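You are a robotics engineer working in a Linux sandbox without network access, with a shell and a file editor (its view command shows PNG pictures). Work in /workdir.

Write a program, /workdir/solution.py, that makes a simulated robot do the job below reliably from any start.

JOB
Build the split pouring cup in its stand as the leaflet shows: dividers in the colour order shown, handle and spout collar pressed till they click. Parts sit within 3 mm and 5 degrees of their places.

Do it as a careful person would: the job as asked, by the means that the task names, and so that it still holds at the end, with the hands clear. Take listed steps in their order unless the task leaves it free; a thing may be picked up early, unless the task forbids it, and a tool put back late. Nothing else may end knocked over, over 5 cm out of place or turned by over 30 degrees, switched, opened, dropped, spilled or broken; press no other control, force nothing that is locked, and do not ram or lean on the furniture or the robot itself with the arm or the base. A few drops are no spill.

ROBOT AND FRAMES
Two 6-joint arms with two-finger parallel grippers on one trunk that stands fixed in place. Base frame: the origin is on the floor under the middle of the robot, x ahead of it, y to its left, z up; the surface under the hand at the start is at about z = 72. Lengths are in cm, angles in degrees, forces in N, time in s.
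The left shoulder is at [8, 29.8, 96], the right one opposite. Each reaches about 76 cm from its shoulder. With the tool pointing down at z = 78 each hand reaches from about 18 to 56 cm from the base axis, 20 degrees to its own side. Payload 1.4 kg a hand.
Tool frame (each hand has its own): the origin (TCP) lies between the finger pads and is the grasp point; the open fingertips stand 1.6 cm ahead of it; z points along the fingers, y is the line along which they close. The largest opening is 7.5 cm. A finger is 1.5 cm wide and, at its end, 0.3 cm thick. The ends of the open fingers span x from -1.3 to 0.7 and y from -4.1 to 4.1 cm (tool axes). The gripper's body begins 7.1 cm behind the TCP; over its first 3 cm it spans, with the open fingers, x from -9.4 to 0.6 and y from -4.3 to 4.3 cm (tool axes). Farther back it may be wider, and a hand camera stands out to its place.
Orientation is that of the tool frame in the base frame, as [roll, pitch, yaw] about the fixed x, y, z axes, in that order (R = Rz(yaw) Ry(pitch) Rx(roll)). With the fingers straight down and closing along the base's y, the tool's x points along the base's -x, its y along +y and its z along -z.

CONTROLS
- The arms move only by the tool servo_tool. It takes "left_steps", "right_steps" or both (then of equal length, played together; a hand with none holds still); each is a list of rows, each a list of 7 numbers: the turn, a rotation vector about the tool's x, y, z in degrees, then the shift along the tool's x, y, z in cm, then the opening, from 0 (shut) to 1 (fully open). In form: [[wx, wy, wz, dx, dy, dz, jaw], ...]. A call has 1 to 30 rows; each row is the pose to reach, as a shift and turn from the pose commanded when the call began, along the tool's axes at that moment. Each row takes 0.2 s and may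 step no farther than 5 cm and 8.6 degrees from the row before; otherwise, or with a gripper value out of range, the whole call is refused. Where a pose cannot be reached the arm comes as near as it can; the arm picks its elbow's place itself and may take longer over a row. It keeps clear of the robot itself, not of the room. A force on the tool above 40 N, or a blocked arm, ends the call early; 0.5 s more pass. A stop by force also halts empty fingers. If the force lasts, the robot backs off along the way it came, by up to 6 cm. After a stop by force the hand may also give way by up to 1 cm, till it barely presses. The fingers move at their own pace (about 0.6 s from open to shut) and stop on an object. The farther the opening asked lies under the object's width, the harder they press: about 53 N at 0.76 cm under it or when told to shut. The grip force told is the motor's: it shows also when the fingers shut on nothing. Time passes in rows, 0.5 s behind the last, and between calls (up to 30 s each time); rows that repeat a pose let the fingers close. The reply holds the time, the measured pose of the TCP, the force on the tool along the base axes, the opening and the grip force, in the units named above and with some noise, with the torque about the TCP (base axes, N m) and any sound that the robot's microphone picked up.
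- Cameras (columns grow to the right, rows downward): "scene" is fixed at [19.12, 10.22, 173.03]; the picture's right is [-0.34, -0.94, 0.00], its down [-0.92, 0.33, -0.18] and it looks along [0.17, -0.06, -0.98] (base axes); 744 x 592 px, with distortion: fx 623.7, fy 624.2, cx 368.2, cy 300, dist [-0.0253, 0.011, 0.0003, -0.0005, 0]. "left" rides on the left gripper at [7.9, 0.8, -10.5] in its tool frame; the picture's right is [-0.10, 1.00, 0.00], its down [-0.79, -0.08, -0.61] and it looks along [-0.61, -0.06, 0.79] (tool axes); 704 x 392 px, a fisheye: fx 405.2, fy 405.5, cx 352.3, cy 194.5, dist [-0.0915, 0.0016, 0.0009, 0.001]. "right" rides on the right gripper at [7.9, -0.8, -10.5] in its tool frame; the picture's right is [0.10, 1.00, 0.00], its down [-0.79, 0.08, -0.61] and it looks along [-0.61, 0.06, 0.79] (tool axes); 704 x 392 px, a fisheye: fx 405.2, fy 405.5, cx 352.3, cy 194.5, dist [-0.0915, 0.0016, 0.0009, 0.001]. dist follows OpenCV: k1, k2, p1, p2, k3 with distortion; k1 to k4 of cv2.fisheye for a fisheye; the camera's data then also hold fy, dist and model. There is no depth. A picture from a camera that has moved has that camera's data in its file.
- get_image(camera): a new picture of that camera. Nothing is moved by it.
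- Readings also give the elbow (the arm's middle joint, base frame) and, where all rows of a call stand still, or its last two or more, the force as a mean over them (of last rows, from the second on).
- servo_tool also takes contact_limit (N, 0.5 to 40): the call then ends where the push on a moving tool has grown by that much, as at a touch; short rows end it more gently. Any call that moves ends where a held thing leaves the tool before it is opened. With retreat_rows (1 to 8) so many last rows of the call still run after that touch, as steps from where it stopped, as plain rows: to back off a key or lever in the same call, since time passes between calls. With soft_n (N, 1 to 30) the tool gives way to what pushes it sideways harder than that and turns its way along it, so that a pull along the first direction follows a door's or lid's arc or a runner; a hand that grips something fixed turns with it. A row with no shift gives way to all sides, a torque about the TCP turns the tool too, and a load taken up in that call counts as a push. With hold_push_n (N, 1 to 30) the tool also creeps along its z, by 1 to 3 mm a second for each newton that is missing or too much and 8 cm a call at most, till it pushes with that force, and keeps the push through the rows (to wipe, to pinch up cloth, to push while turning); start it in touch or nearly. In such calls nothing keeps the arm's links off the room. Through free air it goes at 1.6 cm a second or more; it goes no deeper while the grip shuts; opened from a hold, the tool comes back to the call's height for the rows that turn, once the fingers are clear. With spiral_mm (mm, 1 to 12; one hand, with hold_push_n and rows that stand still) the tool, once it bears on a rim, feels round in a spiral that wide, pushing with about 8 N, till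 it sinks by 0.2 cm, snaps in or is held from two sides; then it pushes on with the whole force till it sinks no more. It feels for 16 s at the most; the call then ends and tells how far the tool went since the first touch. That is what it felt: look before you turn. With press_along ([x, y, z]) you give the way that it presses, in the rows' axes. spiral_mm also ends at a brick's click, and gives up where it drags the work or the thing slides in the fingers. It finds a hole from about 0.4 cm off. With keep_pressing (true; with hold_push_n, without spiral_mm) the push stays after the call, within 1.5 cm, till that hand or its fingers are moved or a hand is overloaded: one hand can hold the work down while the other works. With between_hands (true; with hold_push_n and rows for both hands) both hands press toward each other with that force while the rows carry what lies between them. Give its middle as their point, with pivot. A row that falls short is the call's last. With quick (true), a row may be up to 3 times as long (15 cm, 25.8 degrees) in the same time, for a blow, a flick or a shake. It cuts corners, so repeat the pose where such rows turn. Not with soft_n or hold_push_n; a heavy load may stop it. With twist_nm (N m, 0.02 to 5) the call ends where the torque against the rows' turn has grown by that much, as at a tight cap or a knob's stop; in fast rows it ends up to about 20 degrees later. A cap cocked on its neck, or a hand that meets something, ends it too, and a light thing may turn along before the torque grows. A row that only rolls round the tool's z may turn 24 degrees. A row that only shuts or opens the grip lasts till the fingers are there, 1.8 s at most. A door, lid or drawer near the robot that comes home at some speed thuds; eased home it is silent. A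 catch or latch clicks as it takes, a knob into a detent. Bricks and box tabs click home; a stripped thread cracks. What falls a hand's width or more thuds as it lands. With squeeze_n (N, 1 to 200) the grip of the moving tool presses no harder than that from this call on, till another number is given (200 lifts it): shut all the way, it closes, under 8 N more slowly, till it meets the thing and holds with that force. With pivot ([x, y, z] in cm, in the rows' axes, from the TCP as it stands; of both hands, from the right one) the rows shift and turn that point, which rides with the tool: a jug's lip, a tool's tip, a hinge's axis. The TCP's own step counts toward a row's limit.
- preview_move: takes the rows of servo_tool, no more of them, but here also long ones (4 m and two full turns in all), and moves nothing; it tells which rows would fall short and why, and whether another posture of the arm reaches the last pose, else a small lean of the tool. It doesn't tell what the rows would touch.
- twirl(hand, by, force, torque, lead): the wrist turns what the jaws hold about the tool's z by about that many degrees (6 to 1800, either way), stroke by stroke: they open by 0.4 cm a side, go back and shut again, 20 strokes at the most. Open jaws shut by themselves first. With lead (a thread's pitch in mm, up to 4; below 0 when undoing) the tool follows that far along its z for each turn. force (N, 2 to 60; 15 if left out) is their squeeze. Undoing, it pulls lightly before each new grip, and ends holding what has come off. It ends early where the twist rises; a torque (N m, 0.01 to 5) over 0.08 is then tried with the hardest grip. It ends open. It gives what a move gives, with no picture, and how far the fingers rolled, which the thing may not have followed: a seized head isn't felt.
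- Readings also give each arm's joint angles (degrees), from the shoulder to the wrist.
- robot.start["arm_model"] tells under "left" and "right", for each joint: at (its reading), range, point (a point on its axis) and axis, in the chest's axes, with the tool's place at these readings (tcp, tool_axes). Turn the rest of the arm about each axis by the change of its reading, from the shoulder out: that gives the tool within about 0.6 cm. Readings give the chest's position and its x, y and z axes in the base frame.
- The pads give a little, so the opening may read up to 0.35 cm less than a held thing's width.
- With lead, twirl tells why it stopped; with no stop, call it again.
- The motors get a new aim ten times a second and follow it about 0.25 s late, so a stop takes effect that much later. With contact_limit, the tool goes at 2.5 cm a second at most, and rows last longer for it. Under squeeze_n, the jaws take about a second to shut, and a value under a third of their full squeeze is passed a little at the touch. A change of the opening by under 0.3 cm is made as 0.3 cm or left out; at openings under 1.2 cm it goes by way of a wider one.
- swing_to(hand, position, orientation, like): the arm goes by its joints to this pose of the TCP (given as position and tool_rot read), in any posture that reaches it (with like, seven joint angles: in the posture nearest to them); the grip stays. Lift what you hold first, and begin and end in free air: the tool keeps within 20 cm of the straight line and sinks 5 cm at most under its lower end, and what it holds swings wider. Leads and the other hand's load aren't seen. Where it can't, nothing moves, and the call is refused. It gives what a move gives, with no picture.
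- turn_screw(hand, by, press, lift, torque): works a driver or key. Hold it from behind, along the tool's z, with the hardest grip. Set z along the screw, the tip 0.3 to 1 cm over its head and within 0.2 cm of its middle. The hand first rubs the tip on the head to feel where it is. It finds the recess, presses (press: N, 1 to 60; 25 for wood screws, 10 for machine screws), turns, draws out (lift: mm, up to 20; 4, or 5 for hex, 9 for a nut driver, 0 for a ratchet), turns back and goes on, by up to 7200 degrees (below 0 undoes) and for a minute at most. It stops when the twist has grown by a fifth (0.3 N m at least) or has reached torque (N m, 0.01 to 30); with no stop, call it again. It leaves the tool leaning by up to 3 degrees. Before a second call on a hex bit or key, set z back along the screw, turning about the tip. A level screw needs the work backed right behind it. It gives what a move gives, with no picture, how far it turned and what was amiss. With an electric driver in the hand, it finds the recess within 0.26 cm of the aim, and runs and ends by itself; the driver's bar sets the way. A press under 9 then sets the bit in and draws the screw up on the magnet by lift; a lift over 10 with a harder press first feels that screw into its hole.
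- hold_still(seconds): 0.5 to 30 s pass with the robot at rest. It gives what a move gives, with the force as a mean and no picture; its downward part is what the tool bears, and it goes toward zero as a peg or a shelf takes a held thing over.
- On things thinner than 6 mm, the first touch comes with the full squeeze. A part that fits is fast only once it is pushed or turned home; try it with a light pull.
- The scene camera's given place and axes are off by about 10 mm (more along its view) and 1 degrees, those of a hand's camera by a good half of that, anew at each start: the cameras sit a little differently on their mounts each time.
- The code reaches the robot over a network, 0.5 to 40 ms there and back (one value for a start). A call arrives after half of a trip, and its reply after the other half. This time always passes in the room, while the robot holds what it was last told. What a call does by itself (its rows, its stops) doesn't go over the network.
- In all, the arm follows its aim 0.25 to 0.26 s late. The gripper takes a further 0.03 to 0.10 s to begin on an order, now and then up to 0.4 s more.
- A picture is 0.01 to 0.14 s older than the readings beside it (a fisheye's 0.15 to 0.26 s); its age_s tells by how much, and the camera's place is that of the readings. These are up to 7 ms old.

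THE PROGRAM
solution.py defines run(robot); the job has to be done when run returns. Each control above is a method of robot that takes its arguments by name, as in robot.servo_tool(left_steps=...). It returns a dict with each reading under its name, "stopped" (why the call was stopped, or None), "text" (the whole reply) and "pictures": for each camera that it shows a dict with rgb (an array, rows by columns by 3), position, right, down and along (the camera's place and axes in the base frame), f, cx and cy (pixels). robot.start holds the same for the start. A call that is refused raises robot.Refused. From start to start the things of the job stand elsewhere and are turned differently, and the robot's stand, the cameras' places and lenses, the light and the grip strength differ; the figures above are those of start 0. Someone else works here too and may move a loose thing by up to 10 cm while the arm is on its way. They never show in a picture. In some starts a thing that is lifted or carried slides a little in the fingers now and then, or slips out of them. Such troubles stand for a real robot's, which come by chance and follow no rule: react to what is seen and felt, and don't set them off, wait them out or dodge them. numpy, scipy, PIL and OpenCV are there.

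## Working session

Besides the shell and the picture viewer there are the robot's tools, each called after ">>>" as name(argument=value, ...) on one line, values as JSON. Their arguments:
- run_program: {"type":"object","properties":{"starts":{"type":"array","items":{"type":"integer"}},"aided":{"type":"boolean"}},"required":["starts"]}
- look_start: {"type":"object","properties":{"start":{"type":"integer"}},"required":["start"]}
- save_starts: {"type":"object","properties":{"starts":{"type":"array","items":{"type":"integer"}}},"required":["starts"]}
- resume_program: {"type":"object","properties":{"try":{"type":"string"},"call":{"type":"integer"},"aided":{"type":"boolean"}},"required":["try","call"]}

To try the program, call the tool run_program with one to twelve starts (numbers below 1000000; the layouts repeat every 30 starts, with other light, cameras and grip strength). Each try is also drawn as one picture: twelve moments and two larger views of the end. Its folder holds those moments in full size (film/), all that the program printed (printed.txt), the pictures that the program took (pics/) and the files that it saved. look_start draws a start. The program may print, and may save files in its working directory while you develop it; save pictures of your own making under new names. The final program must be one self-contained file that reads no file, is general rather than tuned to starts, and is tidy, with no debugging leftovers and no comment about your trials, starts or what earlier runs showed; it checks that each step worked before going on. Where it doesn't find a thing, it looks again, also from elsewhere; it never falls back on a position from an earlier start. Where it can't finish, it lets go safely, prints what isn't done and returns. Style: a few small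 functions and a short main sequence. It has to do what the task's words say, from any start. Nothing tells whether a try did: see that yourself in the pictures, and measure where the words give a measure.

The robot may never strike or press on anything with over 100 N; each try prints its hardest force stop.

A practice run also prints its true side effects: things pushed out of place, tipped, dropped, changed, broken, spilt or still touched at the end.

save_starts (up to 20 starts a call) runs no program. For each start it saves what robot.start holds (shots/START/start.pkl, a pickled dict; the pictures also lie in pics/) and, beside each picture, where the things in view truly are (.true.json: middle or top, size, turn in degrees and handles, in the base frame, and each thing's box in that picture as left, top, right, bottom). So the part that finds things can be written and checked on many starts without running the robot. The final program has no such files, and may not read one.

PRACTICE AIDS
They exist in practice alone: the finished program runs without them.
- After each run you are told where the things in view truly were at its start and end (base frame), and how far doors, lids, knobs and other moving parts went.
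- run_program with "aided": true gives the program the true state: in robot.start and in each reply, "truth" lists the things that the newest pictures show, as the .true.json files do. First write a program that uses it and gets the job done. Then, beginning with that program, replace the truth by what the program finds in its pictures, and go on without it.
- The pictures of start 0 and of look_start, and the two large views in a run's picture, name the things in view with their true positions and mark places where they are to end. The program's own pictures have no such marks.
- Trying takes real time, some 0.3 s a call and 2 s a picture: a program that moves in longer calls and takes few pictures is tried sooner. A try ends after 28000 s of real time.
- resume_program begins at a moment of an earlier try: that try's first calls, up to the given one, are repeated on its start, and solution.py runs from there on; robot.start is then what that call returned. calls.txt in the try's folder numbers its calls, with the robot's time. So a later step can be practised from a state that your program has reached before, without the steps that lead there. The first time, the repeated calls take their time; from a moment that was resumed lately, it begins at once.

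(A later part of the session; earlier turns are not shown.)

```bash
cd /workdir; cat src/a_geometry.py src/b_models.py
```

```text
import functools
import itertools

import cv2
import numpy as np
from numpy.linalg import inv, norm
from scipy.optimize import least_squares
from scipy.sparse.csgraph import dijkstra
from scipy.spatial import ConvexHull
from scipy.spatial.transform import Rotation


# ---------------------------------------------------------------- geometry
# Poses are 4x4 matrices. A twist is a shift (cm) and a rotation vector (degrees).

SKEW = np.cross(np.eye(3), np.eye(3)[:, None]).reshape(3, 9)


def frame(position, axes):
    T = np.zeros(np.broadcast_shapes(np.shape(position)[:-1], axes.shape[:-2]) + (4, 4))
    T[..., :3, :3], T[..., :3, 3], T[..., 3, 3] = axes, position, 1
    return T


def pose(position=(0, 0, 0), rotation=(0, 0, 0)):
    vector = np.radians(rotation)
    cross = (vector @ SKEW).reshape(vector.shape[:-1] + (3, 3))
    angle = norm(vector, axis=-1)[..., None, None] + 1e-12
    return frame(position, np.eye(3) + np.sin(angle) / angle * cross + (1 - np.cos(angle)) / angle ** 2 * cross @ cross)


def turned(axis, angle):
    return pose(rotation=np.multiply.outer(angle, np.eye(3)[axis]))


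def raised(height):
    return pose(np.multiply.outer(height, (0, 0, 1)))


def moved(twist):
    return pose(twist[..., :3], twist[..., 3:])


def twist_of(T):
    return np.concatenate([T[..., :3, 3], Rotation.from_matrix(T[..., :3, :3]).as_rotvec(degrees=True)], -1)


def apply(T, points):
    shift = T[:3, 3] if T.ndim == 2 else T[..., None, :3, 3]
    return np.asarray(points, T.dtype) @ T[..., :3, :3].swapaxes(-1, -2) + shift


def yaw_of(T):
    return np.degrees(np.arctan2(T[..., 1, 0] - T[..., 0, 1], T[..., 0, 0] + T[..., 1, 1]))


def upright(T, pivot):
    """The pose T, set level about a point given in its own frame."""
    return pose(apply(T, pivot), (0, 0, yaw_of(T))) @ pose(-pivot)


def between(a, b, shares):
    """Poses along the straight way from a to b."""
    way = np.multiply.outer(shares, twist_of(inv(a) @ b))
    return a @ moved(way)


def unit(v):
    return v / (norm(v, axis=-1, keepdims=True) + 1e-12)


def spread(shift, angle):
    """Covariance of a twist with these standard deviations."""
    return np.diag(np.r_[np.ones(3) * shift, np.ones(3) * angle] ** 2)


def carried(cov, T):
    """Covariance of a twist, given in the frame that T maps from, in the frame it maps to."""
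    A = np.kron(np.eye(2), T[:3, :3])
    A[:3, 3:] = np.radians(np.cross(T[:3, 3], T[:3, :3].T).T)
    return A @ cov @ A.T


def box(x0, x1, y0, y1, z0, z1):
    return np.array(list(itertools.product((x0, x1), (y0, y1), (z0, z1))), float)


def mirrored(axis, *solids):
    return [s * np.where(np.arange(3) == axis, k, 1) for s in solids for k in (1, -1)]


class Shape:
    """A union of convex solids, with points along its edges."""

    def __init__(self, solids, tint=None, step=0.35):
        self.solids, self.tint = solids, tint
        planes, points, ways = [], [], []
        for corners in solids:
            hull = ConvexHull(corners)
            faces = hull.equations
            planes.append(faces[np.unique(faces.round(4) + 0, axis=0, return_index=True)[1]])
            for (i, k), j in np.ndenumerate(hull.neighbors):
                if j > i and faces[i, :3] @ faces[j, :3] < 0.985:
                    a, b = corners[np.delete(hull.simplices[i], k)]
                    n = max(1, round(norm(b - a) / step))
                    points += [a + (b - a) * (t + 0.5) / n for t in range(n)]
                    ways += [unit(b - a)] * n
        most = max(map(len, planes))
        self.planes = np.array([np.resize(p, (most, 4)) for p in planes], np.float32)
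        points, ways = np.array(points), np.array(ways)
        u = unit(np.cross(ways, [0.31, 0.57, 0.76]))
        ring = [np.cos(a) * u + np.sin(a) * np.cross(ways, u) for a in np.arange(24) * np.pi / 12]
        inside = sum(self.distance(points + 0.03 * r) < 1e-5 for r in ring)
        real = (inside != 12) & (inside < 22)
        self.points, self.ways = points[real], ways[real]
        self.corners = np.unique(np.vstack(solids), axis=0)
        self.probes = np.vstack([self.corners, self.points[::max(1, round(1.2 / step))]])
        self.centre = (self.corners.min(0) + self.corners.max(0)) / 2
        self.radius = norm(self.corners - self.centre, axis=1).max()

    def heights(self, points):
        flat = self.planes.reshape(-1, 4)
        values = flat[:, :3] @ np.float32(points).reshape(-1, 3).T + flat[:, 3:]
        return values.reshape(*self.planes.shape[:2], -1)

    def distance(self, points):
        """Lower bound of each point's distance from the shape; negative inside."""
        return self.heights(points).max(1).min(0)

    def hides(self, points, eye, grow=-0.01):
        a, b = self.heights(points) - grow, self.heights(eye) - grow
        crossing = a / (a - b + 1e-9)
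        enter = np.where(a > b, crossing, 0).max(1)
        leave = np.where(a <= b, crossing, 1).min(1)
        return (np.maximum(enter, 0) < np.minimum(leave, 1)).any(0)


def clearance(parts, obstacles, most=5.0):
    """The least distance, up to a bound, of parts from obstacles. Both are (shape, pose); a part has many poses."""
    least = np.full(len(parts[0][1]), most)
    for (shape, places), (other, place) in itertools.product(parts, obstacles):
        relative = np.float32(inv(place) @ places)
        near = np.flatnonzero((other.distance(apply(relative, [shape.centre])) < shape.radius + most) & (least > 0))
        if len(near):
            for a, b, T in ((shape, other, relative[near]), (other, shape, inv(relative[near]))):
                least[near] = np.minimum(least[near], b.distance(apply(T, a.probes)).reshape(len(near), -1).min(1))
    return least
# ---------------------------------------------------------------- shapes (cm)

GREY = (0.0, 0.0)
FINGER = ((1.6, -0.29, 0.34), (0.5, -1.64, 0.52), (-1.2, -3.2, 0.87), (-2.8, -4.63, 1.57),
          (-4.0, -6.16, 2.08), (-4.91, -8.45, 2.43), (-6.2, -9.4, 2.43))  # z, back, thickness


@functools.lru_cache(None)
def fingers(width):
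    cuts = [[(x, y + width / 2, z) for x in (0.67, back) for y in (0.075 - 0.059 * z, thick)]
            for z, back, thick in FINGER]
    return Shape(mirrored(1, *(np.array(a + b) for a, b in zip(cuts, cuts[1:]))), GREY, 0.25)


PALM = Shape([box(-9.4, 0.5, -4.6, 4.6, -10, -5.2)], step=9)
HAND = Shape([box(-9.4, 0.7, -4.7, 4.7, -10.5, -5.6), box(-7.8, -1, -3.4, 3.4, -21, -10.5),
              box(0.7, 7.5, -1.3, 1.3, -12.2, -10.3), box(6.8, 9.8, -2, 2, -12.6, -9.5)], step=2)
FOREARM_SHAPE = Shape([box(-4, 4, -4, 4, 8, 29)], step=4)
WRIST_SHAPE = Shape([box(-8.5, 3.5, -3.5, 3.5, -3, 11)], step=4)


def prism(corners, z0, z1):
    return np.array([(x, y, z) for x, y in corners for z in (z0, z1)], float)


def make_body():
    walls = (mirrored(0, box(5.75, 6, -2.7, 2.7, 0.17, 8.5)) + mirrored(1, box(-5.75, 5.75, 2.45, 2.7, 0.17, 8.5))
             + [box(-5.75, 5.75, -2.45, 2.45, 0.17, 0.42)])
    socket = mirrored(0, box(0.88, 1.13, -3.96, -2.7, 4, 6.58)) + [box(-0.88, 0.88, -3.96, -3.71, 4, 6.58)]
    return Shape(walls + socket, GREY)


def make_collar():
    ring = ([box(-6.25, 6.25, -2.95, -2.73, 0, 2.31), box(-6.25, 6.25, 2.73, 2.95, 0, 1.06)]
            + mirrored(0, box(6.02, 6.25, -2.73, 2.95, 0, 2.31), box(5.74, 6.02, -2.73, 2.73, 0.8, 1.06))
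            + mirrored(1, box(-5.74, 5.74, 2.44, 2.73, 0.8, 1.06)))
    wing = np.vstack([prism([(6.25, 2.95), (6.1, 2.77)], 0.8, 2.31), prism([(1.69, 6.1), (1.3, 6.1)], 1.78, 2.79)])
    tray = np.vstack([prism([(6.02, 2.95), (-6.02, 2.95)], 0.8, 1.06), prism([(1.3, 6.1), (-1.3, 6.1)], 1.78, 2.06)])
    return Shape(ring + mirrored(0, wing) + [tray], SLATE)


def bevelled(bevel, *bounds):
    return np.vstack([box(*(bounds + bevel * np.repeat(1 - axis, 2) * np.tile((1, -1), 3))) for axis in np.eye(3)])


def make_handle():
    peg = np.vstack([box(-0.8, 0.8, -0.4, 0.4, 0.3, 2.4), box(-0.62, 0.62, -0.22, 0.22, 0, 0)])
    return Shape([peg, bevelled(0.14, -0.8, 0.8, -4.6, 0.4, 2.4, 3.38),
                  bevelled(0.18, -0.8, 0.8, -4.6, -3.4, -2.6, 2.5)], SLATE, 0.3)


def make_divider(tint):
    plate = np.vstack([box(-0.15, 0.15, -2.35, 2.35, 0.4, 7.9), box(-0.05, 0.05, -1.95, 1.95, 0, 0)])
    return Shape([plate, box(-0.15, 0.15, -1.3, 1.3, 7.9, 9.9)], tint)


SLATE, WOOD = (-0.19, 0.1), (0.19, -0.27)
TINTS = {'teal': (-1.15, 0.04), 'blue': (-0.7, 0.6), 'red': (1.15, -0.18), 'yellow': (0.2, -1.3), 'purple': (0.34, 0.68)}
SHAPES = {
    'body': make_body(),
    'collar': make_collar(),
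    'stand': Shape([box(-7.6, 7.6, -4.26, 4.26, 0, 0.85), box(-6.7, 6.7, 2.83, 3.42, 0.85, 3.9)] + mirrored(
        0, box(6.18, 6.7, -3.38, 2.83, 0.85, 2.3), box(3.54, 6.18, -3.38, -2.84, 0.85, 2.3)), GREY),
    'holder': Shape([box(-11.8, 11.8, -3.6, 3.6, 0, 2.56), box(8.12, 10.48, 1.28, 2.92, 2.56, 8.2)], WOOD),
    'handle': make_handle(),
    'leaflet': Shape([np.array([(x, y, z) for x in (-21, 21) for y, z in ((0, 0), (14, 26.5), (19, 0))])], GREY, 1),
    **{colour: make_divider(tint) for colour, tint in TINTS.items()},
}

SHEET = turned(0, 62)  # the leaflet's face, and on it the outlines of its bolder drawings
PRINT = Shape([apply(SHEET, prism(outline, -0.05, 0)) for outline in (
    [(-19.4, 18.3), (-17.1, 21.3), (-11, 19.5), (-10.5, 17.9), (-12.6, 15.9)],
    [(-8.4, 22.2), (-6.5, 23.2), (-1.5, 21.8), (-1.6, 17.5), (-8.3, 17.5)],
    [(-9.5, 16.3), (-8.3, 17.5), (-1.6, 17.5), (-0.4, 16.8), (-2.5, 14.2)],
    [(-7, 10.6), (-4, 12.2), (-1, 12.4), (2.1, 9.8), (2, 4.8), (-6.8, 5.2)],
    [(-8.4, 3.9), (-6.8, 5.2), (2, 4.8), (3.4, 4.3), (0.6, 1.2)],
    [(7, 3.8), (7, 10.1), (18.2, 10.1), (18.2, 3.8)],
    [(12.1, 1.1), (13.2, 1.1), (13.2, 3.8), (12.1, 3.8)],
    [(-19.3, 27.3), (7.4, 27.3), (7.4, 29.1), (-19.3, 29.1)])], GREY, 0.8)
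SWATCHES = apply(SHEET, [[(3.35 + 0.85 * k, 21.5 - 0.2 * k + up, 0) for up in (-0.6, 0, 0.6)]
                         + [(1.12 * k - 4.5, 10.5 - 0.34 * k + up, 0) for up in (-0.2, 0.2)] for k in range(5)])

TABLE = 72.0
FURNITURE = [(Shape([box(0, 130, -70, 90, -5, 0)], step=200), raised(TABLE)),
             (Shape([box(-17, 16.5, -45, 45, 81.5, 88.5)], step=5), np.eye(4))]  # the table and the robot's chest
SLOTS = [pose((x, 0, 0.6)) for x in (-9.8, -6.2, -2.6, 1.0, 4.6)]  # in the holder
TAB = np.array([(0, y, z) for y in (-0.7, 0, 0.7) for z in (8.6, 9.4)])  # points on a divider's top
POST = pose((9.3, 2.1, 5.65))
HALF_SPACE = Shape([box(-150, 150, 0, 50, -80, 80)], step=400)
UNSEEN = [(Shape([box(17, 130, -70, 90, 0, 27)], step=200), raised(TABLE))] + [
    (HALF_SPACE, turned(2, heading - 90) @ pose((0, 61, 100))) for heading in (-45, 0, 45)]  # until looked at
PATCH = Shape([box(x - 1, x + 1, y - 1, y + 1, 0, 6) for x in (-11, 0, 11) for y in (-11, 0, 11)], step=2)
LEVELS = {'stand': TABLE + 0.3, 'holder': TABLE, 'body': TABLE, 'collar': TABLE, 'leaflet': TABLE}
BODY_SEAT, HANDLE_SEAT, COLLAR_SEAT = raised(0.85), pose((0, -3.2, 4.18)), raised(7.7)
ENTRIES = {'body': 1.45, 'handle': 2.4, 'collar': 0.8, **dict.fromkeys(TINTS, 8.08)}  # how far a part goes in
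GROOVES = [pose((1.9 * k, 0, 0.42)) for k in range(-2, 3)]
```

```bash
cd /workdir; cat src/c_vision.py src/d_arm.py
```

```text
# ---------------------------------------------------------------- vision

class Picture:
    """A fisheye picture of a hand camera."""

    def __init__(self, data, arm):
        self.arm, self.reading = arm, arm.reading
        self.rgb = np.float32(data['rgb'])
        self.size = np.array(self.rgb.shape[1::-1])
        self.focal = np.array([data['f'], data['fy']], np.float32)
        self.centre = np.array([data['cx'], data['cy']], np.float32)
        self.lens = np.float32(data['dist'])
        self.light = cv2.GaussianBlur((self.rgb / 128) ** 2.2, (0, 0), 0.5)
        logs = np.log(cv2.GaussianBlur(self.rgb, (0, 0), 0.9) + 8)
        chroma = logs[..., ::2] - logs[..., 1:2]
        grey = norm(chroma, axis=2) < np.percentile(norm(chroma, axis=2), 60)
        self.chroma = chroma - np.median(chroma[grey], axis=0)
        self.blockers, self.around, self.maps = [], [], {}

    @property
    def tool(self):
        return self.arm.forward(self.reading + self.arm.offsets)

    def project(self, points):
        r = np.hypot(points[..., 0], points[..., 1]) + 1e-9
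        angle = np.arctan2(r, points[..., 2])
        bent = angle * (1 + angle ** 2 * np.polyval(self.lens[::-1], angle ** 2))
        return points[..., :2] * (bent / r)[..., None] * self.focal + self.centre

    def likeness(self, tint):
        """How well each pixel matches a colour, from 0 to 1."""
        if tint is None:
            return np.ones(self.rgb.shape[:2], np.float32)
        if tint not in self.maps:
            off = self.chroma - np.float32(tint)
            along = off @ np.float32(unit(np.array(tint)))
            across = ((off ** 2).sum(2) - along ** 2) / (0.08 + 0.2 * norm(tint)) ** 2
            along /= 0.6 * norm(tint) + 0.03
            self.maps[tint] = np.exp(-0.5 * (across ** 2 + along ** 4)).astype(np.float32)
        return self.maps[tint]

    def edge_maps(self, tint):
        """For twelve directions, at half size: how near an edge of a thing of that colour is."""
        if ('edges', tint) not in self.maps:
            soft = cv2.GaussianBlur(self.rgb, (0, 0), 1.2)
            gx, gy = cv2.Sobel(soft, -1, 1, 0) / 8, cv2.Sobel(soft, -1, 0, 1) / 8
            xx, xy, yy = (cv2.GaussianBlur(p.mean(2), (0, 0), 1) for p in (gx * gx, gx * gy, gy * gy))
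            strength = 1 - np.exp(-(np.hypot(xx - yy, 2 * xy) ** 0.5 - 0.5).clip(0) / 2)
            strength *= cv2.dilate(self.likeness(tint), np.ones((5, 5)))
            strength, angle = strength[::2, ::2], 0.5 * np.arctan2(2 * xy, xx - yy)[::2, ::2]
            maps = np.array([
                cv2.GaussianBlur(cv2.dilate(strength * np.cos(angle - a) ** 16, np.ones((3, 3))), (0, 0), 1.3)
                for a in np.float32(np.arange(12) * np.pi / 12)])
            self.maps['edges', tint] = np.pad(maps - maps.mean(0), ((0, 0), (1, 1), (1, 1)))
        return self.maps['edges', tint]

    def visible(self, shape, T, blockers=()):
        """Indices of the shape's edge points in plain view; T maps it into the camera's frame."""
        points = apply(T, shape.points)
        pixels = self.project(points)
        seen = np.flatnonzero((points[:, 2] > 1) & ((pixels > 3) & (pixels < self.size - 4)).all(1))
        seen = seen[self.unhidden(points[seen], [b for b in [*self.blockers, *blockers] if b[0] is not shape])]
        return seen[~shape.hides(shape.points[seen], inv(T)[:3, 3])]

    def unhidden(self, points, blockers):
        seen = np.arange(len(points))
        for shape, place in blockers:
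            back = inv(place)
            seen = seen[~shape.hides(apply(back, points[seen]), back[:3, 3], 0.08)]
        return seen

    def outline(self, shape, T, seen):
        """Pixels and normals of these edge points."""
        pixels = self.project(apply(T, shape.points[seen]))
        along = unit(self.project(apply(T, shape.points[seen] + 0.01 * shape.ways[seen])) - pixels)
        return pixels, along[:, ::-1] * [-1, 1]

    def sides(self, shape, T, seen):
        """Whether the shape's colour is to be expected on either side of these edge points."""
        if shape.tint == GREY:
            return np.zeros((2, len(seen), 1), bool)
        eye = inv(T)[:3, 3]
        rays = shape.points[seen] - eye
        across = unit(np.cross(rays, shape.ways[seen])) * 0.3 / self.focal[0]
        return np.array([shape.hides(eye + 90 * (unit(rays) + k * across), eye, 0) for k in (-1, 1)])[..., None]

    def edges(self, pixels, normals, reach, likeness, sides):
        """Offsets and strengths of the clearest edges met along each normal."""
        steps = np.arange(-reach - 2, reach + 2.1, 0.5)
        sideways = np.arange(-4, 5, 2)[:, None] * normals[:, None, None, ::-1] * [1, -1]
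        grid = pixels[:, None, None] + steps[:, None, None] * normals[:, None, None] + sideways
        grid = np.float32(grid).reshape(len(pixels), -1, 2)
        light, match = (
            cv2.remap(image, grid, None, cv2.INTER_CUBIC, borderMode=cv2.BORDER_REPLICATE)
            .reshape(len(pixels), len(steps), 5, -1).mean(2) for image in (self.light, likeness))
        slope = norm(light[:, 2:] - light[:, :-2], axis=2)
        a, b, c = slope[:, 2:-4], slope[:, 3:-3], slope[:, 4:-2]
        contrast = 34 * b / (light[:, 4:-4].max(2).clip(0) + 0.01) ** 0.55
        strength = (1 - np.exp(-(contrast - 0.7).clip(0) / 2.5)) * (b >= a) * (b > c)
        match = np.array([match[:, :-8, 0], match[:, 8:, 0]]).clip(0, 1)
        strength *= np.where(sides.any(0), np.where(sides, match, 1 - 0.6 * match).min(0), match.max(0))
        offsets = steps[4:-4] + 0.25 * (a - c) / np.minimum(a - 2 * b + c, -1e-6)
        best = np.argsort(-strength, axis=1)[:, :2 + int(reach) // 2]
        return np.take_along_axis(offsets, best, 1), np.take_along_axis(strength, best, 1)


def linearise(picture, shape, T, blockers, reach):
    """Edge offsets round the shape's outline, and how a twist of the shape changes them."""
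    seen = picture.visible(shape, T, blockers)
    if len(seen) < 4:
        return np.zeros((1, 6)), np.zeros((1, 2 + int(reach) // 2)), np.zeros((1, 2 + int(reach) // 2))
    pixels, normals = picture.outline(shape, T, seen)
    shifted = [picture.project(apply(T @ moved(d), shape.points[seen])) for d in 0.01 * np.eye(6)]
    slopes = np.stack([((s - pixels) * normals).sum(1) / 0.01 for s in shifted], 1)
    return (slopes, *picture.edges(pixels, normals, reach, picture.likeness(shape.tint), picture.sides(shape, T, seen)))


def align(slopes, offsets, strengths, starts, mean, cov, widths):
    """Lets each starting twist settle on the edges; gives the best one, its information and score."""
    prior, x = inv(cov), starts
    outer = (slopes[:, :, None] * slopes[:, None, :]).reshape(len(slopes), -1)
    for width in widths:
        pull = strengths * np.exp(-0.5 * ((offsets - (x @ slopes.T)[..., None]) / width) ** 2)
        share = pull / (pull.sum(2, keepdims=True) + 0.3) / (2 * width) ** 2
        info = (share.sum(2) @ outer).reshape(-1, 6, 6)
        x = np.linalg.solve(info + prior, ((share * offsets).sum(2) @ slopes + prior @ mean)[..., None])[..., 0]
    support = pull.max(2).sum(1)
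    best = np.argmax(support - (((x - mean) @ prior) * (x - mean)).sum(1))
    return x[best], info[best] + prior, support[best]


class Sighting:
    """A fitted pose, its covariance, and how many of the edge points in view bear it out."""

    def __init__(self, T, cov, support=0.0, count=0):
        self.T, self.cov, self.support, self.count, self.score = T, cov, support, count, support / max(count, 20)


def fit(shape, views, guess, cov, start=None):
    """Fits a shape to pictures. A view is (picture, map from the guess's frame to the camera, blockers)."""
    T, random = guess if start is None else start, np.random.default_rng(0)
    for reach, tries, widths in ((9, 40, (2.5, 2, 2, 1.5, 1.5, 1.2, 1, 1)), (4, 12, (1.5, 1.2, 1, 1, 0.8, 0.8)),
                                 (2, 1, (0.8, 0.7, 0.7, 0.7))):
        parts = [linearise(picture, shape, to_camera @ T, blockers, reach) for picture, to_camera, blockers in views]
        slopes, offsets, strengths = (np.vstack(p) for p in zip(*parts))
        near = inv(inv(cov) + slopes.T @ slopes / len(slopes) * 20 / reach ** 2)
        starts = random.multivariate_normal(np.zeros(6), near, tries) * (np.arange(tries) > 0)[:, None]
        x, info, support = align(slopes, offsets, strengths, starts, twist_of(inv(T) @ guess), cov, widths)
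        T = T @ moved(x)
    return Sighting(T, inv(info), support, len(slopes))


def rank(shape, view, T, moves):
    """A rough score for each of many small moves of the shape from the pose T."""
    picture, to_camera, blockers = view
    seen = picture.visible(shape, to_camera @ T, blockers)
    if len(seen) < 10:
        return np.zeros(len(moves))
    some = seen[::1 + len(seen) // 120]
    normals = picture.outline(shape, to_camera @ T, some)[1]
    channel = np.round(np.arctan2(normals[:, 1], normals[:, 0]) * 12 / np.pi).astype(int) % 12
    points = apply(np.float32(to_camera @ T @ moves), shape.points[some])
    maps = picture.edge_maps(shape.tint)
    cells = (picture.project(points) / 2 + 1.5).astype(int).clip(0, np.array(maps.shape[:0:-1]) - 1)
    return maps[channel, cells[..., 1], cells[..., 0]].mean(1) * len(seen) ** 0.5


def scatter(cov, count, seed=0):
    twists = np.random.default_rng(seed).multivariate_normal(np.zeros(6), cov, count)
    return moved(twists * (np.arange(count) > 0)[:, None])


def locate(shape, views, guess, cov, tries=4):
    """Like fit, for a guess that may be off by many pixels."""
    moves, found = scatter(cov * 1.5, 5000), []
    for k in np.argsort(-sum(rank(shape, view, guess, moves) for view in views))[:tries]:
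        T = guess @ moves[k]
        for seed, shrink in enumerate((0.2, 0.05)):
            closer = scatter(cov * shrink, 600, seed)
            T = T @ closer[np.argmax(sum(rank(shape, view, T, closer) for view in views))]
        found.append(fit(shape, views, guess, cov, start=T))
    return max(found, key=lambda sighting: sighting.support)


def search(shape, view, near, radius, yaws):
    """The likeliest poses of a shape that stands on the table within a radius of a place."""
    picture, to_camera, _ = view
    cells = np.arange(-(radius // 8), radius // 8 + 1) * 8
    grid = pose([(x, y, 0) for x in np.arange(-6, 6.1) for y in np.arange(-6, 6.1) if np.hypot(x, y) < 5.7])
    rough = []
    for x, y in itertools.product(near[0] + cells, near[1] + cells):
        middle = apply(to_camera, (x, y, TABLE + shape.centre[2]))
        if norm(middle) < 70 and (abs(picture.project(middle) / picture.size - 0.5) < 0.55).all():
            for T in pose((x, y, TABLE)) @ turned(2, yaws):
                scores = rank(shape, view, T, grid)
                rough.append((scores.max(), T @ grid[scores.argmax()]))
    distinct = []
    for _, T in sorted(rough, key=lambda r: -r[0])[:80]:
        if all(norm(twist_of(inv(T) @ other) / [3, 3, 3, 20, 20, 20]) > 1 for other in distinct):
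            distinct.append(T)
    found = [locate(shape, [view], T, spread((0.8, 0.8, 1), (2.5, 2.5, 4)), 1) for T in distinct[:8]]
    return sorted(found, key=lambda sighting: -sighting.support * sighting.score)
# ---------------------------------------------------------------- arms
# Joints: heading, shoulder, elbow, wrist pitch, wrist yaw, roll (degrees).

UPPER_ARM, FOREARM, ELBOW_BEND, WRIST_LINK = 26.4, 25.22, 13.76, 7.39
WRIST = np.array([-4.4, 0, -16.62])
LINKS = np.array([(0, 0, 0), (2, 0, 0), (0, 0, UPPER_ARM), (0, 0, FOREARM), (0, 0, WRIST_LINK), (0, 0, 0)])
AXES = np.array([(0, 0, 1), (0, 1, 0), (0, 1, 0), (0, 1, 0), (-1, 0, 0), (0, 0, -1)])
LOWEST, HIGHEST = np.array([-110, -40, 30, -70, -65, -115]), np.array([110, 105, 150, 76, 65, 115])
FRICTION = np.array([0.2, 0.75, 0.45, 0.5, 0.28, 0.3])  # degrees by which a joint trails its command
STIFFNESS = np.radians([8000, 8000, 8000, 1000, 1000, 1000])  # N cm per degree
DOWN = turned(1, 180)
REST = np.array([0, -10, 95, 65, 0, 0])
OPENING = 7.5
MOUNTS = {'left': pose((7.95, 0.78, -10.48), (-28.45, -31.38, 91.78)),
          'right': pose((7.95, -0.78, -10.48), (-30.6, -27.7, 81.05))}


class Trouble(Exception):
    """A step did not work out."""


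def chain(base, joints):
    """The pose of each link, and last of the tool."""
    links = [pose(base)]
    for offset, axis, angle in zip(LINKS, AXES, np.moveaxis(joints + [0, 0, -ELBOW_BEND, ELBOW_BEND, 0, 0], -1, 0)):
        links.append(links[-1] @ pose(offset, np.multiply.outer(angle, axis)))
    return links[1:] + [links[-1] @ pose(-WRIST)]


def inverse(base, T):
    """Joint angles for tool poses. Out of reach, the elbow angle falls below its limit."""
    wrist = T[..., :3, 3] + T[..., :3, :3] @ WRIST - base
    heading = np.arctan2(wrist[..., 1], wrist[..., 0])
    c, s, M = np.cos(heading)[..., None], np.sin(heading)[..., None], T[..., :3, :3] * [-1, 1, -1]
    out, side = c * M[..., 0, :] + s * M[..., 1, :], c * M[..., 1, :] - s * M[..., 0, :]
    pitch = np.arctan2(out[..., 2], M[..., 2, 2]) + np.pi
    r = np.hypot(wrist[..., 0], wrist[..., 1]) - LINKS[1, 0] - WRIST_LINK * np.sin(pitch)
    z = wrist[..., 2] - WRIST_LINK * np.cos(pitch)
    cosine = (r ** 2 + z ** 2 - UPPER_ARM ** 2 - FOREARM ** 2) / (2 * UPPER_ARM * FOREARM)
    bend = np.arccos(cosine.clip(-1, 1)) - (cosine - 1).clip(0)
    shoulder = np.arctan2(r, z) - np.arctan2(FOREARM * np.sin(bend), UPPER_ARM + FOREARM * np.cos(bend))
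    elbow = bend + np.radians(ELBOW_BEND)
    return np.degrees(np.stack([heading, shoulder, elbow, pitch - shoulder - elbow,
                                -np.arcsin(side[..., 2].clip(-1, 1)), np.arctan2(side[..., 0], side[..., 1])], -1))


def slack(joints):
    """Degrees left to the nearest joint limit."""
    return np.minimum(joints - LOWEST, HIGHEST - joints).min(-1)


class Arm:
    """One arm, driven by joint angles that allow for its friction and for the errors of its readings."""

    def __init__(self, robot, side):
        self.robot, self.side = robot, side
        self.base = np.array([6, 30 if side == 'left' else -30, 96])
        self.offsets, self.sag, self.friction = np.zeros(6), np.zeros(6), FRICTION.copy()
        self.jaw, self.held, self.grip = OPENING, None, None
        self.note(robot.start)
        self.command = self.reading
        self.mount = self.find_mount(Picture(robot.start['pictures'][side], self))
        self.look(robot.start)

    def note(self, reply):
        self.text, self.width = reply['text'], reply[self.side + '_width']
        axes = Rotation.from_euler('xyz', reply[self.side + '_tool_rot'], degrees=True).as_matrix()
        self.reading = inverse(self.base, frame(reply[self.side + '_position'], axes))

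    def find_mount(self, picture):
        """How the camera sits, from the open fingers in its picture."""
        guess = inv(MOUNTS[self.side])
        views = [(picture, np.eye(4), [(PALM, guess)])]
        return inv(locate(fingers(OPENING), views, guess, carried(spread(0.5, 0.4), inv(guess))).T)

    @property
    def joints(self):
        return self.reading + self.offsets

    @property
    def tool(self):
        return self.forward(self.joints)

    def forward(self, joints):
        return chain(self.base, joints)[-1]

    def solve(self, T):
        return inverse(self.base, T)

    def hand(self, T, width=None):
        """The shapes that ride with the tool, and their poses."""
        parts = [(HAND, T), (fingers(round(self.width if width is None else width, 1)), T)]
        return parts + [(SHAPES[self.held], T @ inv(self.grip))] if self.held else parts

    def bulk(self, joints=None, width=None):
        links = chain(self.base, self.joints if joints is None else joints)
        return self.hand(links[-1], width) + [(FOREARM_SHAPE, links[2]), (WRIST_SHAPE, links[3])]

    def send(self, commands, **options):
        """Plays rows of joint commands. Gives the reason of a stop, if there was one."""
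        ends = np.array([self.command, *commands])
        tools = self.forward(ends)
        counts = 1 + norm(twist_of(inv(tools[:-1]) @ tools[1:]) / [4.5, 4.5, 4.5, 8, 8, 8], axis=1).astype(int)
        commands = np.vstack([np.linspace(a, b, n + 1)[1:] for a, b, n in zip(ends, ends[1:], counts)])
        for rows in np.split(commands, range(30, len(commands), 30)):
            steps = twist_of(inv(self.forward(self.command)) @ self.forward(rows))
            steps = [[*step[3:], *step[:3], self.jaw / OPENING] for step in steps.tolist()]
            reply = self.robot.servo_tool(**{self.side + '_steps': steps}, **options)
            self.note(reply)
            stopped = reply['stopped'] or ('out of reach' if 'out of reach' in self.text else None)
            self.command = self.reading if stopped else rows[-1]
            if stopped:
                return stopped

    def bearing(self, joints, force, point):
        """How far the commands must lie beyond the joint angles for a force at a point."""
        links = np.array(chain(self.base, joints)[:6])
        axes = (links[:, :3, :3] @ AXES[..., None])[..., 0]
        return np.cross(axes, point - links[:, :3, 3]) @ force / STIFFNESS

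    def follow(self, path, free=True, extra=0.0, **options):
        """Goes through joint angles. In free air it learns how far the joints trail."""
        way = ((path[-1] - self.joints) / 0.08).round().clip(-1, 1)
        commands = path - self.offsets + self.sag + way * self.friction + extra
        stopped = self.send([*commands, commands[-1]], **options)
        if free:
            short = (path[-1] - self.joints) * abs(way)
            if stopped or abs(short).max() > 3:
                self.send([self.reading + self.sag])
                raise Trouble(f'the {self.side} arm was held up')
            self.sag = (self.sag + 0.35 * short).clip(-1, 1)
            self.friction = (self.friction + 0.12 * short * way).clip(0.5 * FRICTION, 2 * FRICTION)
        return stopped

    def shares(self, a, b, pace):
        """Eased steps from one set of joint angles to another, of about so many cm a row at the most."""
        tools = self.forward(np.linspace(a, b, 9))
        steps = twist_of(inv(tools[:-1]) @ tools[1:])
        count = int(11 * max(norm(steps[:, :3], axis=1).max(), norm(steps[:, 3:], axis=1).max() / 1.8) / pace) + 1
        even = np.arange(1, count + 1) / count
        return even - 0.35 * np.sin(2 * np.pi * even) / (2 * np.pi)

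    def swing(self, joints):
        self.follow(self.joints + self.shares(self.joints, joints, 3.0)[:, None] * (joints - self.joints))

    def line(self, T, pace=1.5, **options):
        path = self.solve(between(self.tool, T, self.shares(self.joints, self.solve(T), pace)))
        if slack(path).min() < -8:
            raise Trouble(f'the {self.side} arm cannot reach')
        return self.follow(path, **options)

    def settle(self, T, tolerance=0.1, point=(0, 0, 0)):
        """Corrects until a point that rides with the tool is where the pose T puts it."""
        for _ in range(10):
            self.line(T)
            error = norm((apply(self.tool, point) - apply(T, point)) * [1, 1, 0.5])
            if error < tolerance:
                return
        if error > 0.4:
            raise Trouble(f'the {self.side} arm does not get to its place')

    def coax(self, T, point):
        """Like settle, where the tool may touch something: it insists only a little."""
        extra = np.zeros(6)
        for _ in range(4):
            self.line(T, free=False, extra=extra)
            if norm(apply(self.tool, point) - apply(T, point)) < 0.15:
                return
            extra = (extra + 0.6 * (self.solve(T) - self.joints)).clip(-0.7, 0.7)

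    def set_jaw(self, width, **options):
        self.jaw = width
        self.send([self.command] * 3, **options)

    def look(self, reply=None):
        self.picture = Picture((reply or self.robot.get_image(camera=self.side))['pictures'][self.side], self)
        self.picture.blockers = [(fingers(round(self.width, 1)), inv(self.mount)), (PALM, inv(self.mount))]
        return self.picture
```

```bash
cd /workdir; cat src/e_bench.py src/f_survey.py
```

```text
# ---------------------------------------------------------------- the bench

class Bench:
    """Where the things are, and how the two arms move among them and look at them."""

    def __init__(self, robot):
        self.arms = [Arm(robot, 'left'), Arm(robot, 'right')]
        self.random = np.random.default_rng(0)
        self.seats = {}  # name: (the thing it sits in or None, its pose there)
        self.tracks = {}  # name: its sightings since it last moved, as (arm, joint readings, pose seen from the tool)
        self.history = []  # all tracks of things on the table
        self.furniture, self.unseen = list(FURNITURE), []  # both are kept clear of

    def other(self, arm):
        return self.arms[arm is self.arms[0]]

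    def place(self, name):
        parent, T = self.seats[name]
        return self.place(parent) @ T if parent else T

    def put(self, name, T, parent=None):
        self.seats[name] = parent, T
        self.tracks[name] = []
        if name in LEVELS and not parent:
            self.history.append((name, self.tracks[name]))

    def children(self, name):
        return [other for other, (parent, _) in self.seats.items() if parent == name]

    def ensemble(self, name):
        """The shape by which a thing is known from afar: with all that sits in it."""
        solids = [apply(self.seats[child][1], solid) for child in self.children(name) for solid in SHAPES[child].solids]
        return Shape(SHAPES[name].solids + solids, step=0.9) if solids else PRINT if name == 'leaflet' else SHAPES[name]

    def things(self, *without):
        return [(SHAPES[name], self.place(name)) for name, (parent, _) in self.seats.items()
                if name not in without and (parent is None or parent in self.seats)]

    def obstacles(self, arm):
        return self.things() + self.furniture + self.unseen + self.other(arm).bulk()

    def look(self, arm):
        picture = arm.look()
        picture.around = self.other(arm).bulk()
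        return picture

    def view(self, picture, *without):
        to_camera = inv(picture.tool @ picture.arm.mount)
        return picture, to_camera, [(shape, to_camera @ T) for shape, T in self.things(*without) + picture.around]

    def doubt(self, picture, T):
        """Covariance of where a thing at the pose T shows, from the errors of the arm's readings."""
        count = sum(seer is picture.arm for _, track in self.history for seer, _, _ in track)
        return carried(spread(0.35, 0.8 + 3 / (1 + count)), inv(T) @ picture.tool)

    def sight(self, picture, name, shift=0.3, angle=1.0):
        """Fits a thing near where it should be, and remembers what was seen."""
        guess = self.place(name)
        cov = self.doubt(picture, guess) + spread((shift, shift, 0.3), (0.3, 0.3, angle))
        found = locate(SHAPES[name], [self.view(picture, name)], guess, cov)
        if found.score < 0.28 or found.support < 15:
            return None
        self.record(name, [(picture, found)])
        return found

    def record(self, name, sightings):
        self.tracks[name] += [(picture.arm, picture.reading, inv(picture.tool) @ found.T) for picture, found in sightings]
        self.calibrate()
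        self.shift(name, upright(sightings[-1][0].tool @ self.tracks[name][-1][2], SHAPES[name].centre))

    def shift(self, name, T):
        parent = self.seats[name][0]
        self.seats[name] = parent, inv(self.place(parent)) @ T if parent else T

    def calibrate(self):
        """Finds the errors of the joint readings: each thing stands level, and in one place from every side."""
        tracks = [(name, track) for name, track in self.history if track]
        arms, readings, seen = zip(*(sighting for _, track in tracks for sighting in track))
        sides, readings, seen = np.array([self.arms.index(arm) for arm in arms]), np.array(readings), np.array(seen)
        bases = np.array([arm.base for arm in arms])
        groups = np.repeat(np.arange(len(tracks)), [len(track) for _, track in tracks])
        levels, firsts = np.array([LEVELS[name] for name, _ in tracks])[groups], np.searchsorted(groups, groups)
        mean = (groups[:, None] == groups) / np.bincount(groups)[groups, None]
        noise = (norm(seen[:, :3, 3] - MOUNTS['left'][:3, 3], axis=1, keepdims=True) / 24).clip(1) ** 1.5

        def errors(offsets):
            places = chain(bases, readings + offsets.reshape(2, 6)[sides])[-1] @ seen
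            flat = np.c_[places[:, :2, 3] / 0.25, yaw_of(inv(places[firsts]) @ places) / 0.6]
            misses = np.c_[flat - mean @ flat, (places[:, 2, 3] - levels) / 0.3, np.degrees(places[:, 2, :2]) / 0.6]
            return np.r_[offsets / np.tile([0.5, 0.7, 0.7, 2.5, 2.5, 2.5], 2), np.arcsinh(misses / noise).ravel()]

        best = least_squares(errors, np.r_[self.arms[0].offsets, self.arms[1].offsets], ftol=1e-3).x
        self.arms[0].offsets, self.arms[1].offsets = best[:6], best[6:]

    def make_room(self, arm, joints):
        """Sends the other arm to rest if it is near any of these sets of joint angles."""
        other = self.other(arm)
        if not other.held and clearance(arm.bulk(joints), other.bulk()).min() < 3 and abs(other.joints - REST).max() > 5:
            self.travel(other, REST)

    def route(self, arm, goal):
        """A short way to these joint angles that keeps clear of everything, or None."""
        ends, obstacles = np.array([arm.joints, goal]), self.obstacles(arm)
        tools, room = arm.forward(ends), clearance(arm.bulk(ends), obstacles)

        def clear(path):
            gone = norm(arm.forward(path)[:, None, :3, 3] - tools[:, :3, 3], axis=2)
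            return clearance(arm.bulk(path), obstacles, 3.0) >= (room - 0.15 * abs(room) + 0.15 * gone).min(1).clip(None, 3)

        size = self.random.uniform(2, 24, (70, 2))
        shifts = self.random.normal((0, 0, 0.6), (0.3, 0.3, 0.35), (70, 2, 3)) * size[..., None]
        near = arm.solve(pose(shifts) @ tools @ raised(-self.random.uniform(0, size / 2))).reshape(-1, 6)
        far = self.random.dirichlet((0.6, 0.6, 0.6), 100) @ [*ends, REST] + self.random.normal(0, 12, (100, 6))
        stops = np.clip(np.vstack([near, far]), LOWEST + 3, HIGHEST - 3)
        stops = np.vstack([ends, stops[clear(stops)]])
        lengths, checked = norm((stops[:, None] - stops) * [1, 1, 1, 0.5, 0.5, 0.3], axis=2) + 12, set()
        for _ in range(500):
            before, way = dijkstra(lengths, indices=1, return_predecessors=True)[1], [0]
            if before[0] < 0:
                return None
            while way[-1] != 1:
                way.append(before[way[-1]])
            for a, b in set(zip(way, way[1:])) - checked:
                checked.add((a, b))
                if not clear(np.linspace(stops[a], stops[b], 2 + int(abs(stops[a] - stops[b]).max() / 2.5))).all():
                    lengths[a, b] = lengths[b, a] = np.inf
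            if np.isfinite(lengths[way[:-1], way[1:]]).all():
                return stops[way[1:]]

    def travel(self, arm, goal):
        if goal is not REST:
            self.make_room(arm, goal[None])
        other, route = self.other(arm), self.route(arm, goal)
        if route is None and goal is not REST and not other.held:
            self.travel(other, REST)
            route = self.route(arm, goal)
        if route is None:
            raise Trouble(f'there is no clear way for the {arm.side} arm')
        for joints in route:
            arm.swing(joints)

    def viewpoint(self, arm, subjects, reach, apart=None, busy=()):
        """Joint angles from which the camera has a good view of the subjects, each a (shape, pose)."""
        centre = np.mean([apply(T, shape.centre) for shape, T in subjects], 0)
        az, tilt, far, roll, up, side = self.random.uniform(
            (0, 15, reach[0], 0, -20, -25), (360, 72, reach[1], 360, 3, 25), (30000, 6)).T
        cameras = (pose(centre) @ turned(2, az) @ turned(1, 180 - tilt) @ raised(-far)
                   @ turned(2, roll) @ turned(0, up) @ turned(1, side))
        tools = cameras @ inv(arm.mount)
        joints, ways = arm.solve(tools), unit(cameras[:, :3, 3] - centre)
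        merit = -0.8 * np.log(far) - abs(joints - arm.joints).max(1) / 500
        if apart is not None:
            merit += 1.2 * norm(np.cross(ways, unit(apart - centre)), axis=1).clip(0, 0.8)
        usable = np.flatnonzero(slack(joints) > 4)[:700]
        usable = usable[clearance(arm.bulk(joints[usable]), self.obstacles(arm) + list(busy)) > 3.2]
        if not len(usable):
            raise Trouble('there is no room for the camera')
        usable = usable[np.argsort(-merit[usable] - self.random.normal(0, 0.2, len(usable)))[:90]]
        scene = {id(shape): (shape, T) for shape, T in self.things() + self.other(arm).bulk() + subjects}
        for k in usable:
            to_camera = inv(cameras[k])
            blockers = [(shape, to_camera @ T) for shape, T in [*scene.values(), *arm.hand(tools[k])[2:]]]
            merit[k] += 2.5 * np.mean([np.log(3 + len(arm.picture.visible(shape, to_camera @ T, blockers)))
                                       for shape, T in subjects])
        return joints[usable[np.argmax(merit[usable])]]

    def peer(self, arm, subjects, reach=(17, 30), **wishes):
        """Takes a picture of the subjects from a good viewpoint."""
        for farther in (0, 6, 12, 20):
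            try:
                self.travel(arm, self.viewpoint(arm, subjects, (reach[0] + farther / 2, reach[1] + farther), **wishes))
                return self.look(arm)
            except Trouble:
                continue
        raise Trouble(f'the {arm.side} camera finds no place to look from')

    def glance(self, shape, T, reach=(28, 55)):
        """A picture by one of the free hands, and rather the nearer one."""
        arm = min((arm for arm in self.arms if not arm.held),
                  key=lambda arm: norm(arm.base - T[:3, 3]) + self.random.normal(0, 8))
        return self.peer(arm, [(shape, T)], reach=reach, apart=(arm.tool @ arm.mount)[:3, 3])

    def check_hold(self, arm):
        """Finds how the part sits in the fingers."""
        cov = carried(spread((0.3, 0.1, 0.3), (2, 3, 2)), arm.grip)
        found = locate(SHAPES[arm.held], [(arm.look(), inv(arm.mount), ())], inv(arm.grip), cov)
        if found.score < 0.25:
            raise Trouble(f'the {arm.held} is not in the hand')
        arm.grip = inv(found.T)

    def compare(self, picture, name, target, guess, cov):
        """The twist, with its covariance, by which a part stands off its guessed pose on the target; None if unseen."""
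        found = self.sight(picture, target)
        if found:
            to_camera = inv(picture.arm.mount) @ self.tracks[target][-1][2]
            part = locate(SHAPES[name], [(picture, to_camera, self.view(picture)[2])], guess, cov)
            if part.score > 0.24 and part.support > 12:
                return twist_of(inv(guess) @ part.T), part.cov + carried(found.cov, inv(part.T)) + spread(0.03, 0.2)

    def measure(self, eye, name, target, guess, cov, count, busy=()):
        """The pose of a part on the target, from so many new viewpoints or, for 0, from where the camera is."""
        place = self.place(target)
        subjects, found, apart = [(SHAPES[name], place @ guess), (SHAPES[target], place)], [(np.zeros(6), cov)], None
        for attempt in range(5):
            picture = self.peer(eye, subjects, apart=apart, busy=busy) if count or attempt else self.look(eye)
            apart = (eye.tool @ eye.mount)[:3, 3]
            found += filter(None, [self.compare(picture, name, target, guess, 2 * cov)])
            if len(found) > max(count, 1):
                return guess @ moved(np.linalg.solve(sum(inv(c) for _, c in found), sum(inv(c) @ x for x, c in found)))
        raise Trouble(f'the {name} is not to be seen at the {target}')

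    def observe(self, arm, target, busy, count):
        """The other hand watches how the held part stands to the target; both poses are corrected."""
        guess = inv(self.place(target)) @ arm.tool @ inv(arm.grip)
        cov = carried(spread(0.4, 0.8), arm.grip) if count else spread(0.1, 0.4)
        place = self.place(target)
        relative = self.measure(self.other(arm), arm.held, target, guess, cov, count, busy)
        place = pose(arm.tool[:3, 3] - (place @ relative @ arm.grip)[:3, 3]) @ place
        self.shift(target, place)
        arm.grip = inv(place @ relative) @ arm.tool
# ---------------------------------------------------------------- finding things

FLIP = turned(2, 180)


class Guess:
    """A place where a thing may stand, either way round, and what the pictures say to it."""

    def __init__(self, name, shape, T):
        self.shape, self.T, self.par = shape, T, 0.45 if name == 'body' else 0.3
        self.voters, self.sightings, self.evidence = set(), {}, np.zeros(2)

    def covers(self, T):
        return any(norm(twist_of(inv(self.T) @ way) / np.repeat((2.5, 8), 3)) < 1 for way in (T, T @ FLIP))

    def weigh(self, bench, picture):
        view, self.sightings[picture] = bench.view(picture), []
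        if len(picture.visible(self.shape, view[1] @ self.T, view[2])) > 40:
            ways = [(T, bench.doubt(picture, T) + spread((0.6, 0.6, 0.2), (0.3, 0.3, 2))) for T in (self.T, self.T @ FLIP)]
            first = [locate(self.shape, [view], T, cov, 2) for T, cov in ways]
            second = [fit(self.shape, [view], T, cov, other.T @ FLIP) for (T, cov), other in zip(ways, first[::-1])]
            self.sightings[picture] = [max(pair, key=self.worth) for pair in zip(first, second)]
            self.evidence += [self.worth(found) for found in self.sightings[picture]]

    def worth(self, found):
        return found.support - self.par * found.count

    def good(self):
        """The pictures that bear it out the better way round, with their sightings; the clearest comes last."""
        seen = [(picture, both[self.evidence.argmax()]) for picture, both in self.sightings.items() if both]
        return sorted((pair for pair in seen if pair[1].score > self.par + 0.04), key=lambda pair: self.worth(pair[1]))


def propose(bench, name, shape, picture, region, guesses):
    """Adds to the guesses what a search of the picture brings up."""
    for found in search(shape, bench.view(picture), *region)[:3]:
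        T = pose((*apply(found.T, shape.centre * (0, 0, 1))[:2], LEVELS[name]), (0, 0, yaw_of(found.T)))
        if found.score > 0.25 and clearance([(shape, T[None])], bench.things())[0] > -1:
            if not any(guess.covers(T) for guess in guesses):
                guesses.append(Guess(name, shape, T))
            next(guess for guess in guesses if guess.covers(T)).voters.add(picture)


def find(bench, name, album, near, radius, yaws=range(0, 360, 8)):
    """Looks for a thing on the table until pictures agree on its place and on which way round it stands."""
    shape, guesses, searched, best = bench.ensemble(name), [], [], None
    bench.seats.pop(name, None)
    for attempt in range(len(album) + 9):
        fresh = [picture for picture in album if picture not in searched]
        if best and attempt % 4 < 3:
            fresh = [picture for picture, _ in best.good()[::-1] if picture in fresh and len(best.voters) < 2]
            fresh = fresh or [bench.glance(shape, best.T)]
        fresh = fresh or [bench.glance(PATCH, pose((*near[:2] + bench.random.uniform(-1, 1, 2) * (radius - 14), TABLE)))]
        album += [] if fresh[0] in album else fresh
        searched.append(fresh[0])
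        propose(bench, name, shape, fresh[0], (near, radius, np.array(yaws)), guesses)
        for guess, picture in itertools.product(guesses, album):
            if picture not in guess.sightings:
                guess.weigh(bench, picture)
        best = max((g for g in guesses if g.evidence.max() > 30), key=lambda g: g.evidence.max(), default=None)
        print(name, attempt, len(album), [g.evidence.round().tolist() for g in guesses], best and len(best.voters))
        if best and len(best.voters) > 1 and best.evidence.max() > 100 and np.ptp(best.evidence) > 35:
            bench.put(name, best.T)
            return bench.record(name, best.good())
    raise Trouble(f'the {name} is not to be found')


def tally(picture, to_camera, blockers, spots):
    """For five groups of points, how well each shows each of the five colours."""
    points = apply(to_camera, spots.reshape(-1, 3))
    pixels = picture.project(points)
    seen = np.isin(np.arange(len(points)), picture.unhidden(points, [*picture.blockers, *blockers])) & (points[:, 2] > 1)
    matches = [cv2.remap(picture.likeness(tint), np.float32(pixels)[None], None, cv2.INTER_LINEAR)[0] * seen
               for tint in TINTS.values()]
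    return np.reshape(matches, (5, 5, -1)).mean(2).T


def colours(bench, name, album, spots):
    """The colours at five groups of points on a thing, from as many pictures as it takes to be sure."""
    shape, counts = bench.ensemble(name), np.zeros((5, 5))
    for attempt in range(len(album) + 6):
        guess = bench.place(name)
        picture = album[attempt] if attempt < len(album) else bench.glance(shape, guess)
        view = bench.view(picture, name, *bench.children(name))
        found = locate(shape, [view], guess, bench.doubt(picture, guess) + spread(0.4, 1))
        if found.score > 0.4:
            counts += tally(*view[:1], view[1] @ found.T, view[2], spots)
        ranked = sorted(itertools.permutations(range(5)), key=lambda order: -counts[range(5), order].sum())
        print(name, attempt, found.score.round(2), counts[range(5), ranked[0]], counts[range(5), ranked[0]].sum() - counts[range(5), ranked[1]].sum())
        if counts[range(5), ranked[0]].sum() > counts[range(5), ranked[1]].sum() + 1:
            return [list(TINTS)[k] for k in ranked[0]]
    raise Trouble(f'the colours of the {name} cannot be made out')


def mark_out(bench):
    """Notes the part of the table that lies between the things, and keeps clear of all behind the leaflet."""
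    stand = bench.place('stand')
    corners = {name: apply(inv(stand) @ bench.place(name), SHAPES[name].corners)[:, :2] for name in LEVELS}
    bench.furniture.append((HALF_SPACE, stand @ pose((0, corners.pop('leaflet')[:, 1].max(), 0))))
    corners = np.vstack(list(corners.values()))
    bench.ground, bench.unseen = (corners.min(0) - 2.5, corners.max(0) + (-2, 1)), []


def survey(bench):
    """Finds everything on the table. Gives the order of the dividers that the leaflet shows."""
    album, bench.unseen = [arm.picture for arm in bench.arms], UNSEEN
    for arm in bench.arms:
        arm.swing(REST)
        arm.set_jaw(1.0)
    for k, aim in enumerate(((50, 20), (50, 0), (68, 25), (66, 5), (62, 5), (62, -12))):
        album.insert(k, bench.peer(bench.arms[k % 2], [(PATCH, pose((*aim, TABLE)))], reach=(38, 60)))
    middle = np.array((58, 12))
    for name, T in zip([*TINTS, 'handle'], [*SLOTS, POST]):
        bench.put(name, T, 'holder')
    find(bench, 'holder', album, middle, 32)
    for name, T in zip(colours(bench, 'holder', album, apply(np.array(SLOTS), TAB)), SLOTS):
        bench.put(name, T, 'holder')
    T = bench.place('holder')
    find(bench, 'leaflet', album, apply(T, (0, 28, 0)), 24, yaw_of(T) + np.arange(-36, 37, 4))
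    for name in ('collar', 'body'):
        find(bench, name, album, middle, 32)
    T = bench.place('leaflet')
    find(bench, 'stand', album, apply(T, (0, -13, 0)), 20, yaw_of(T) + np.arange(-16, 17, 4))
    mark_out(bench)
    return colours(bench, 'leaflet', album, SWATCHES)
```

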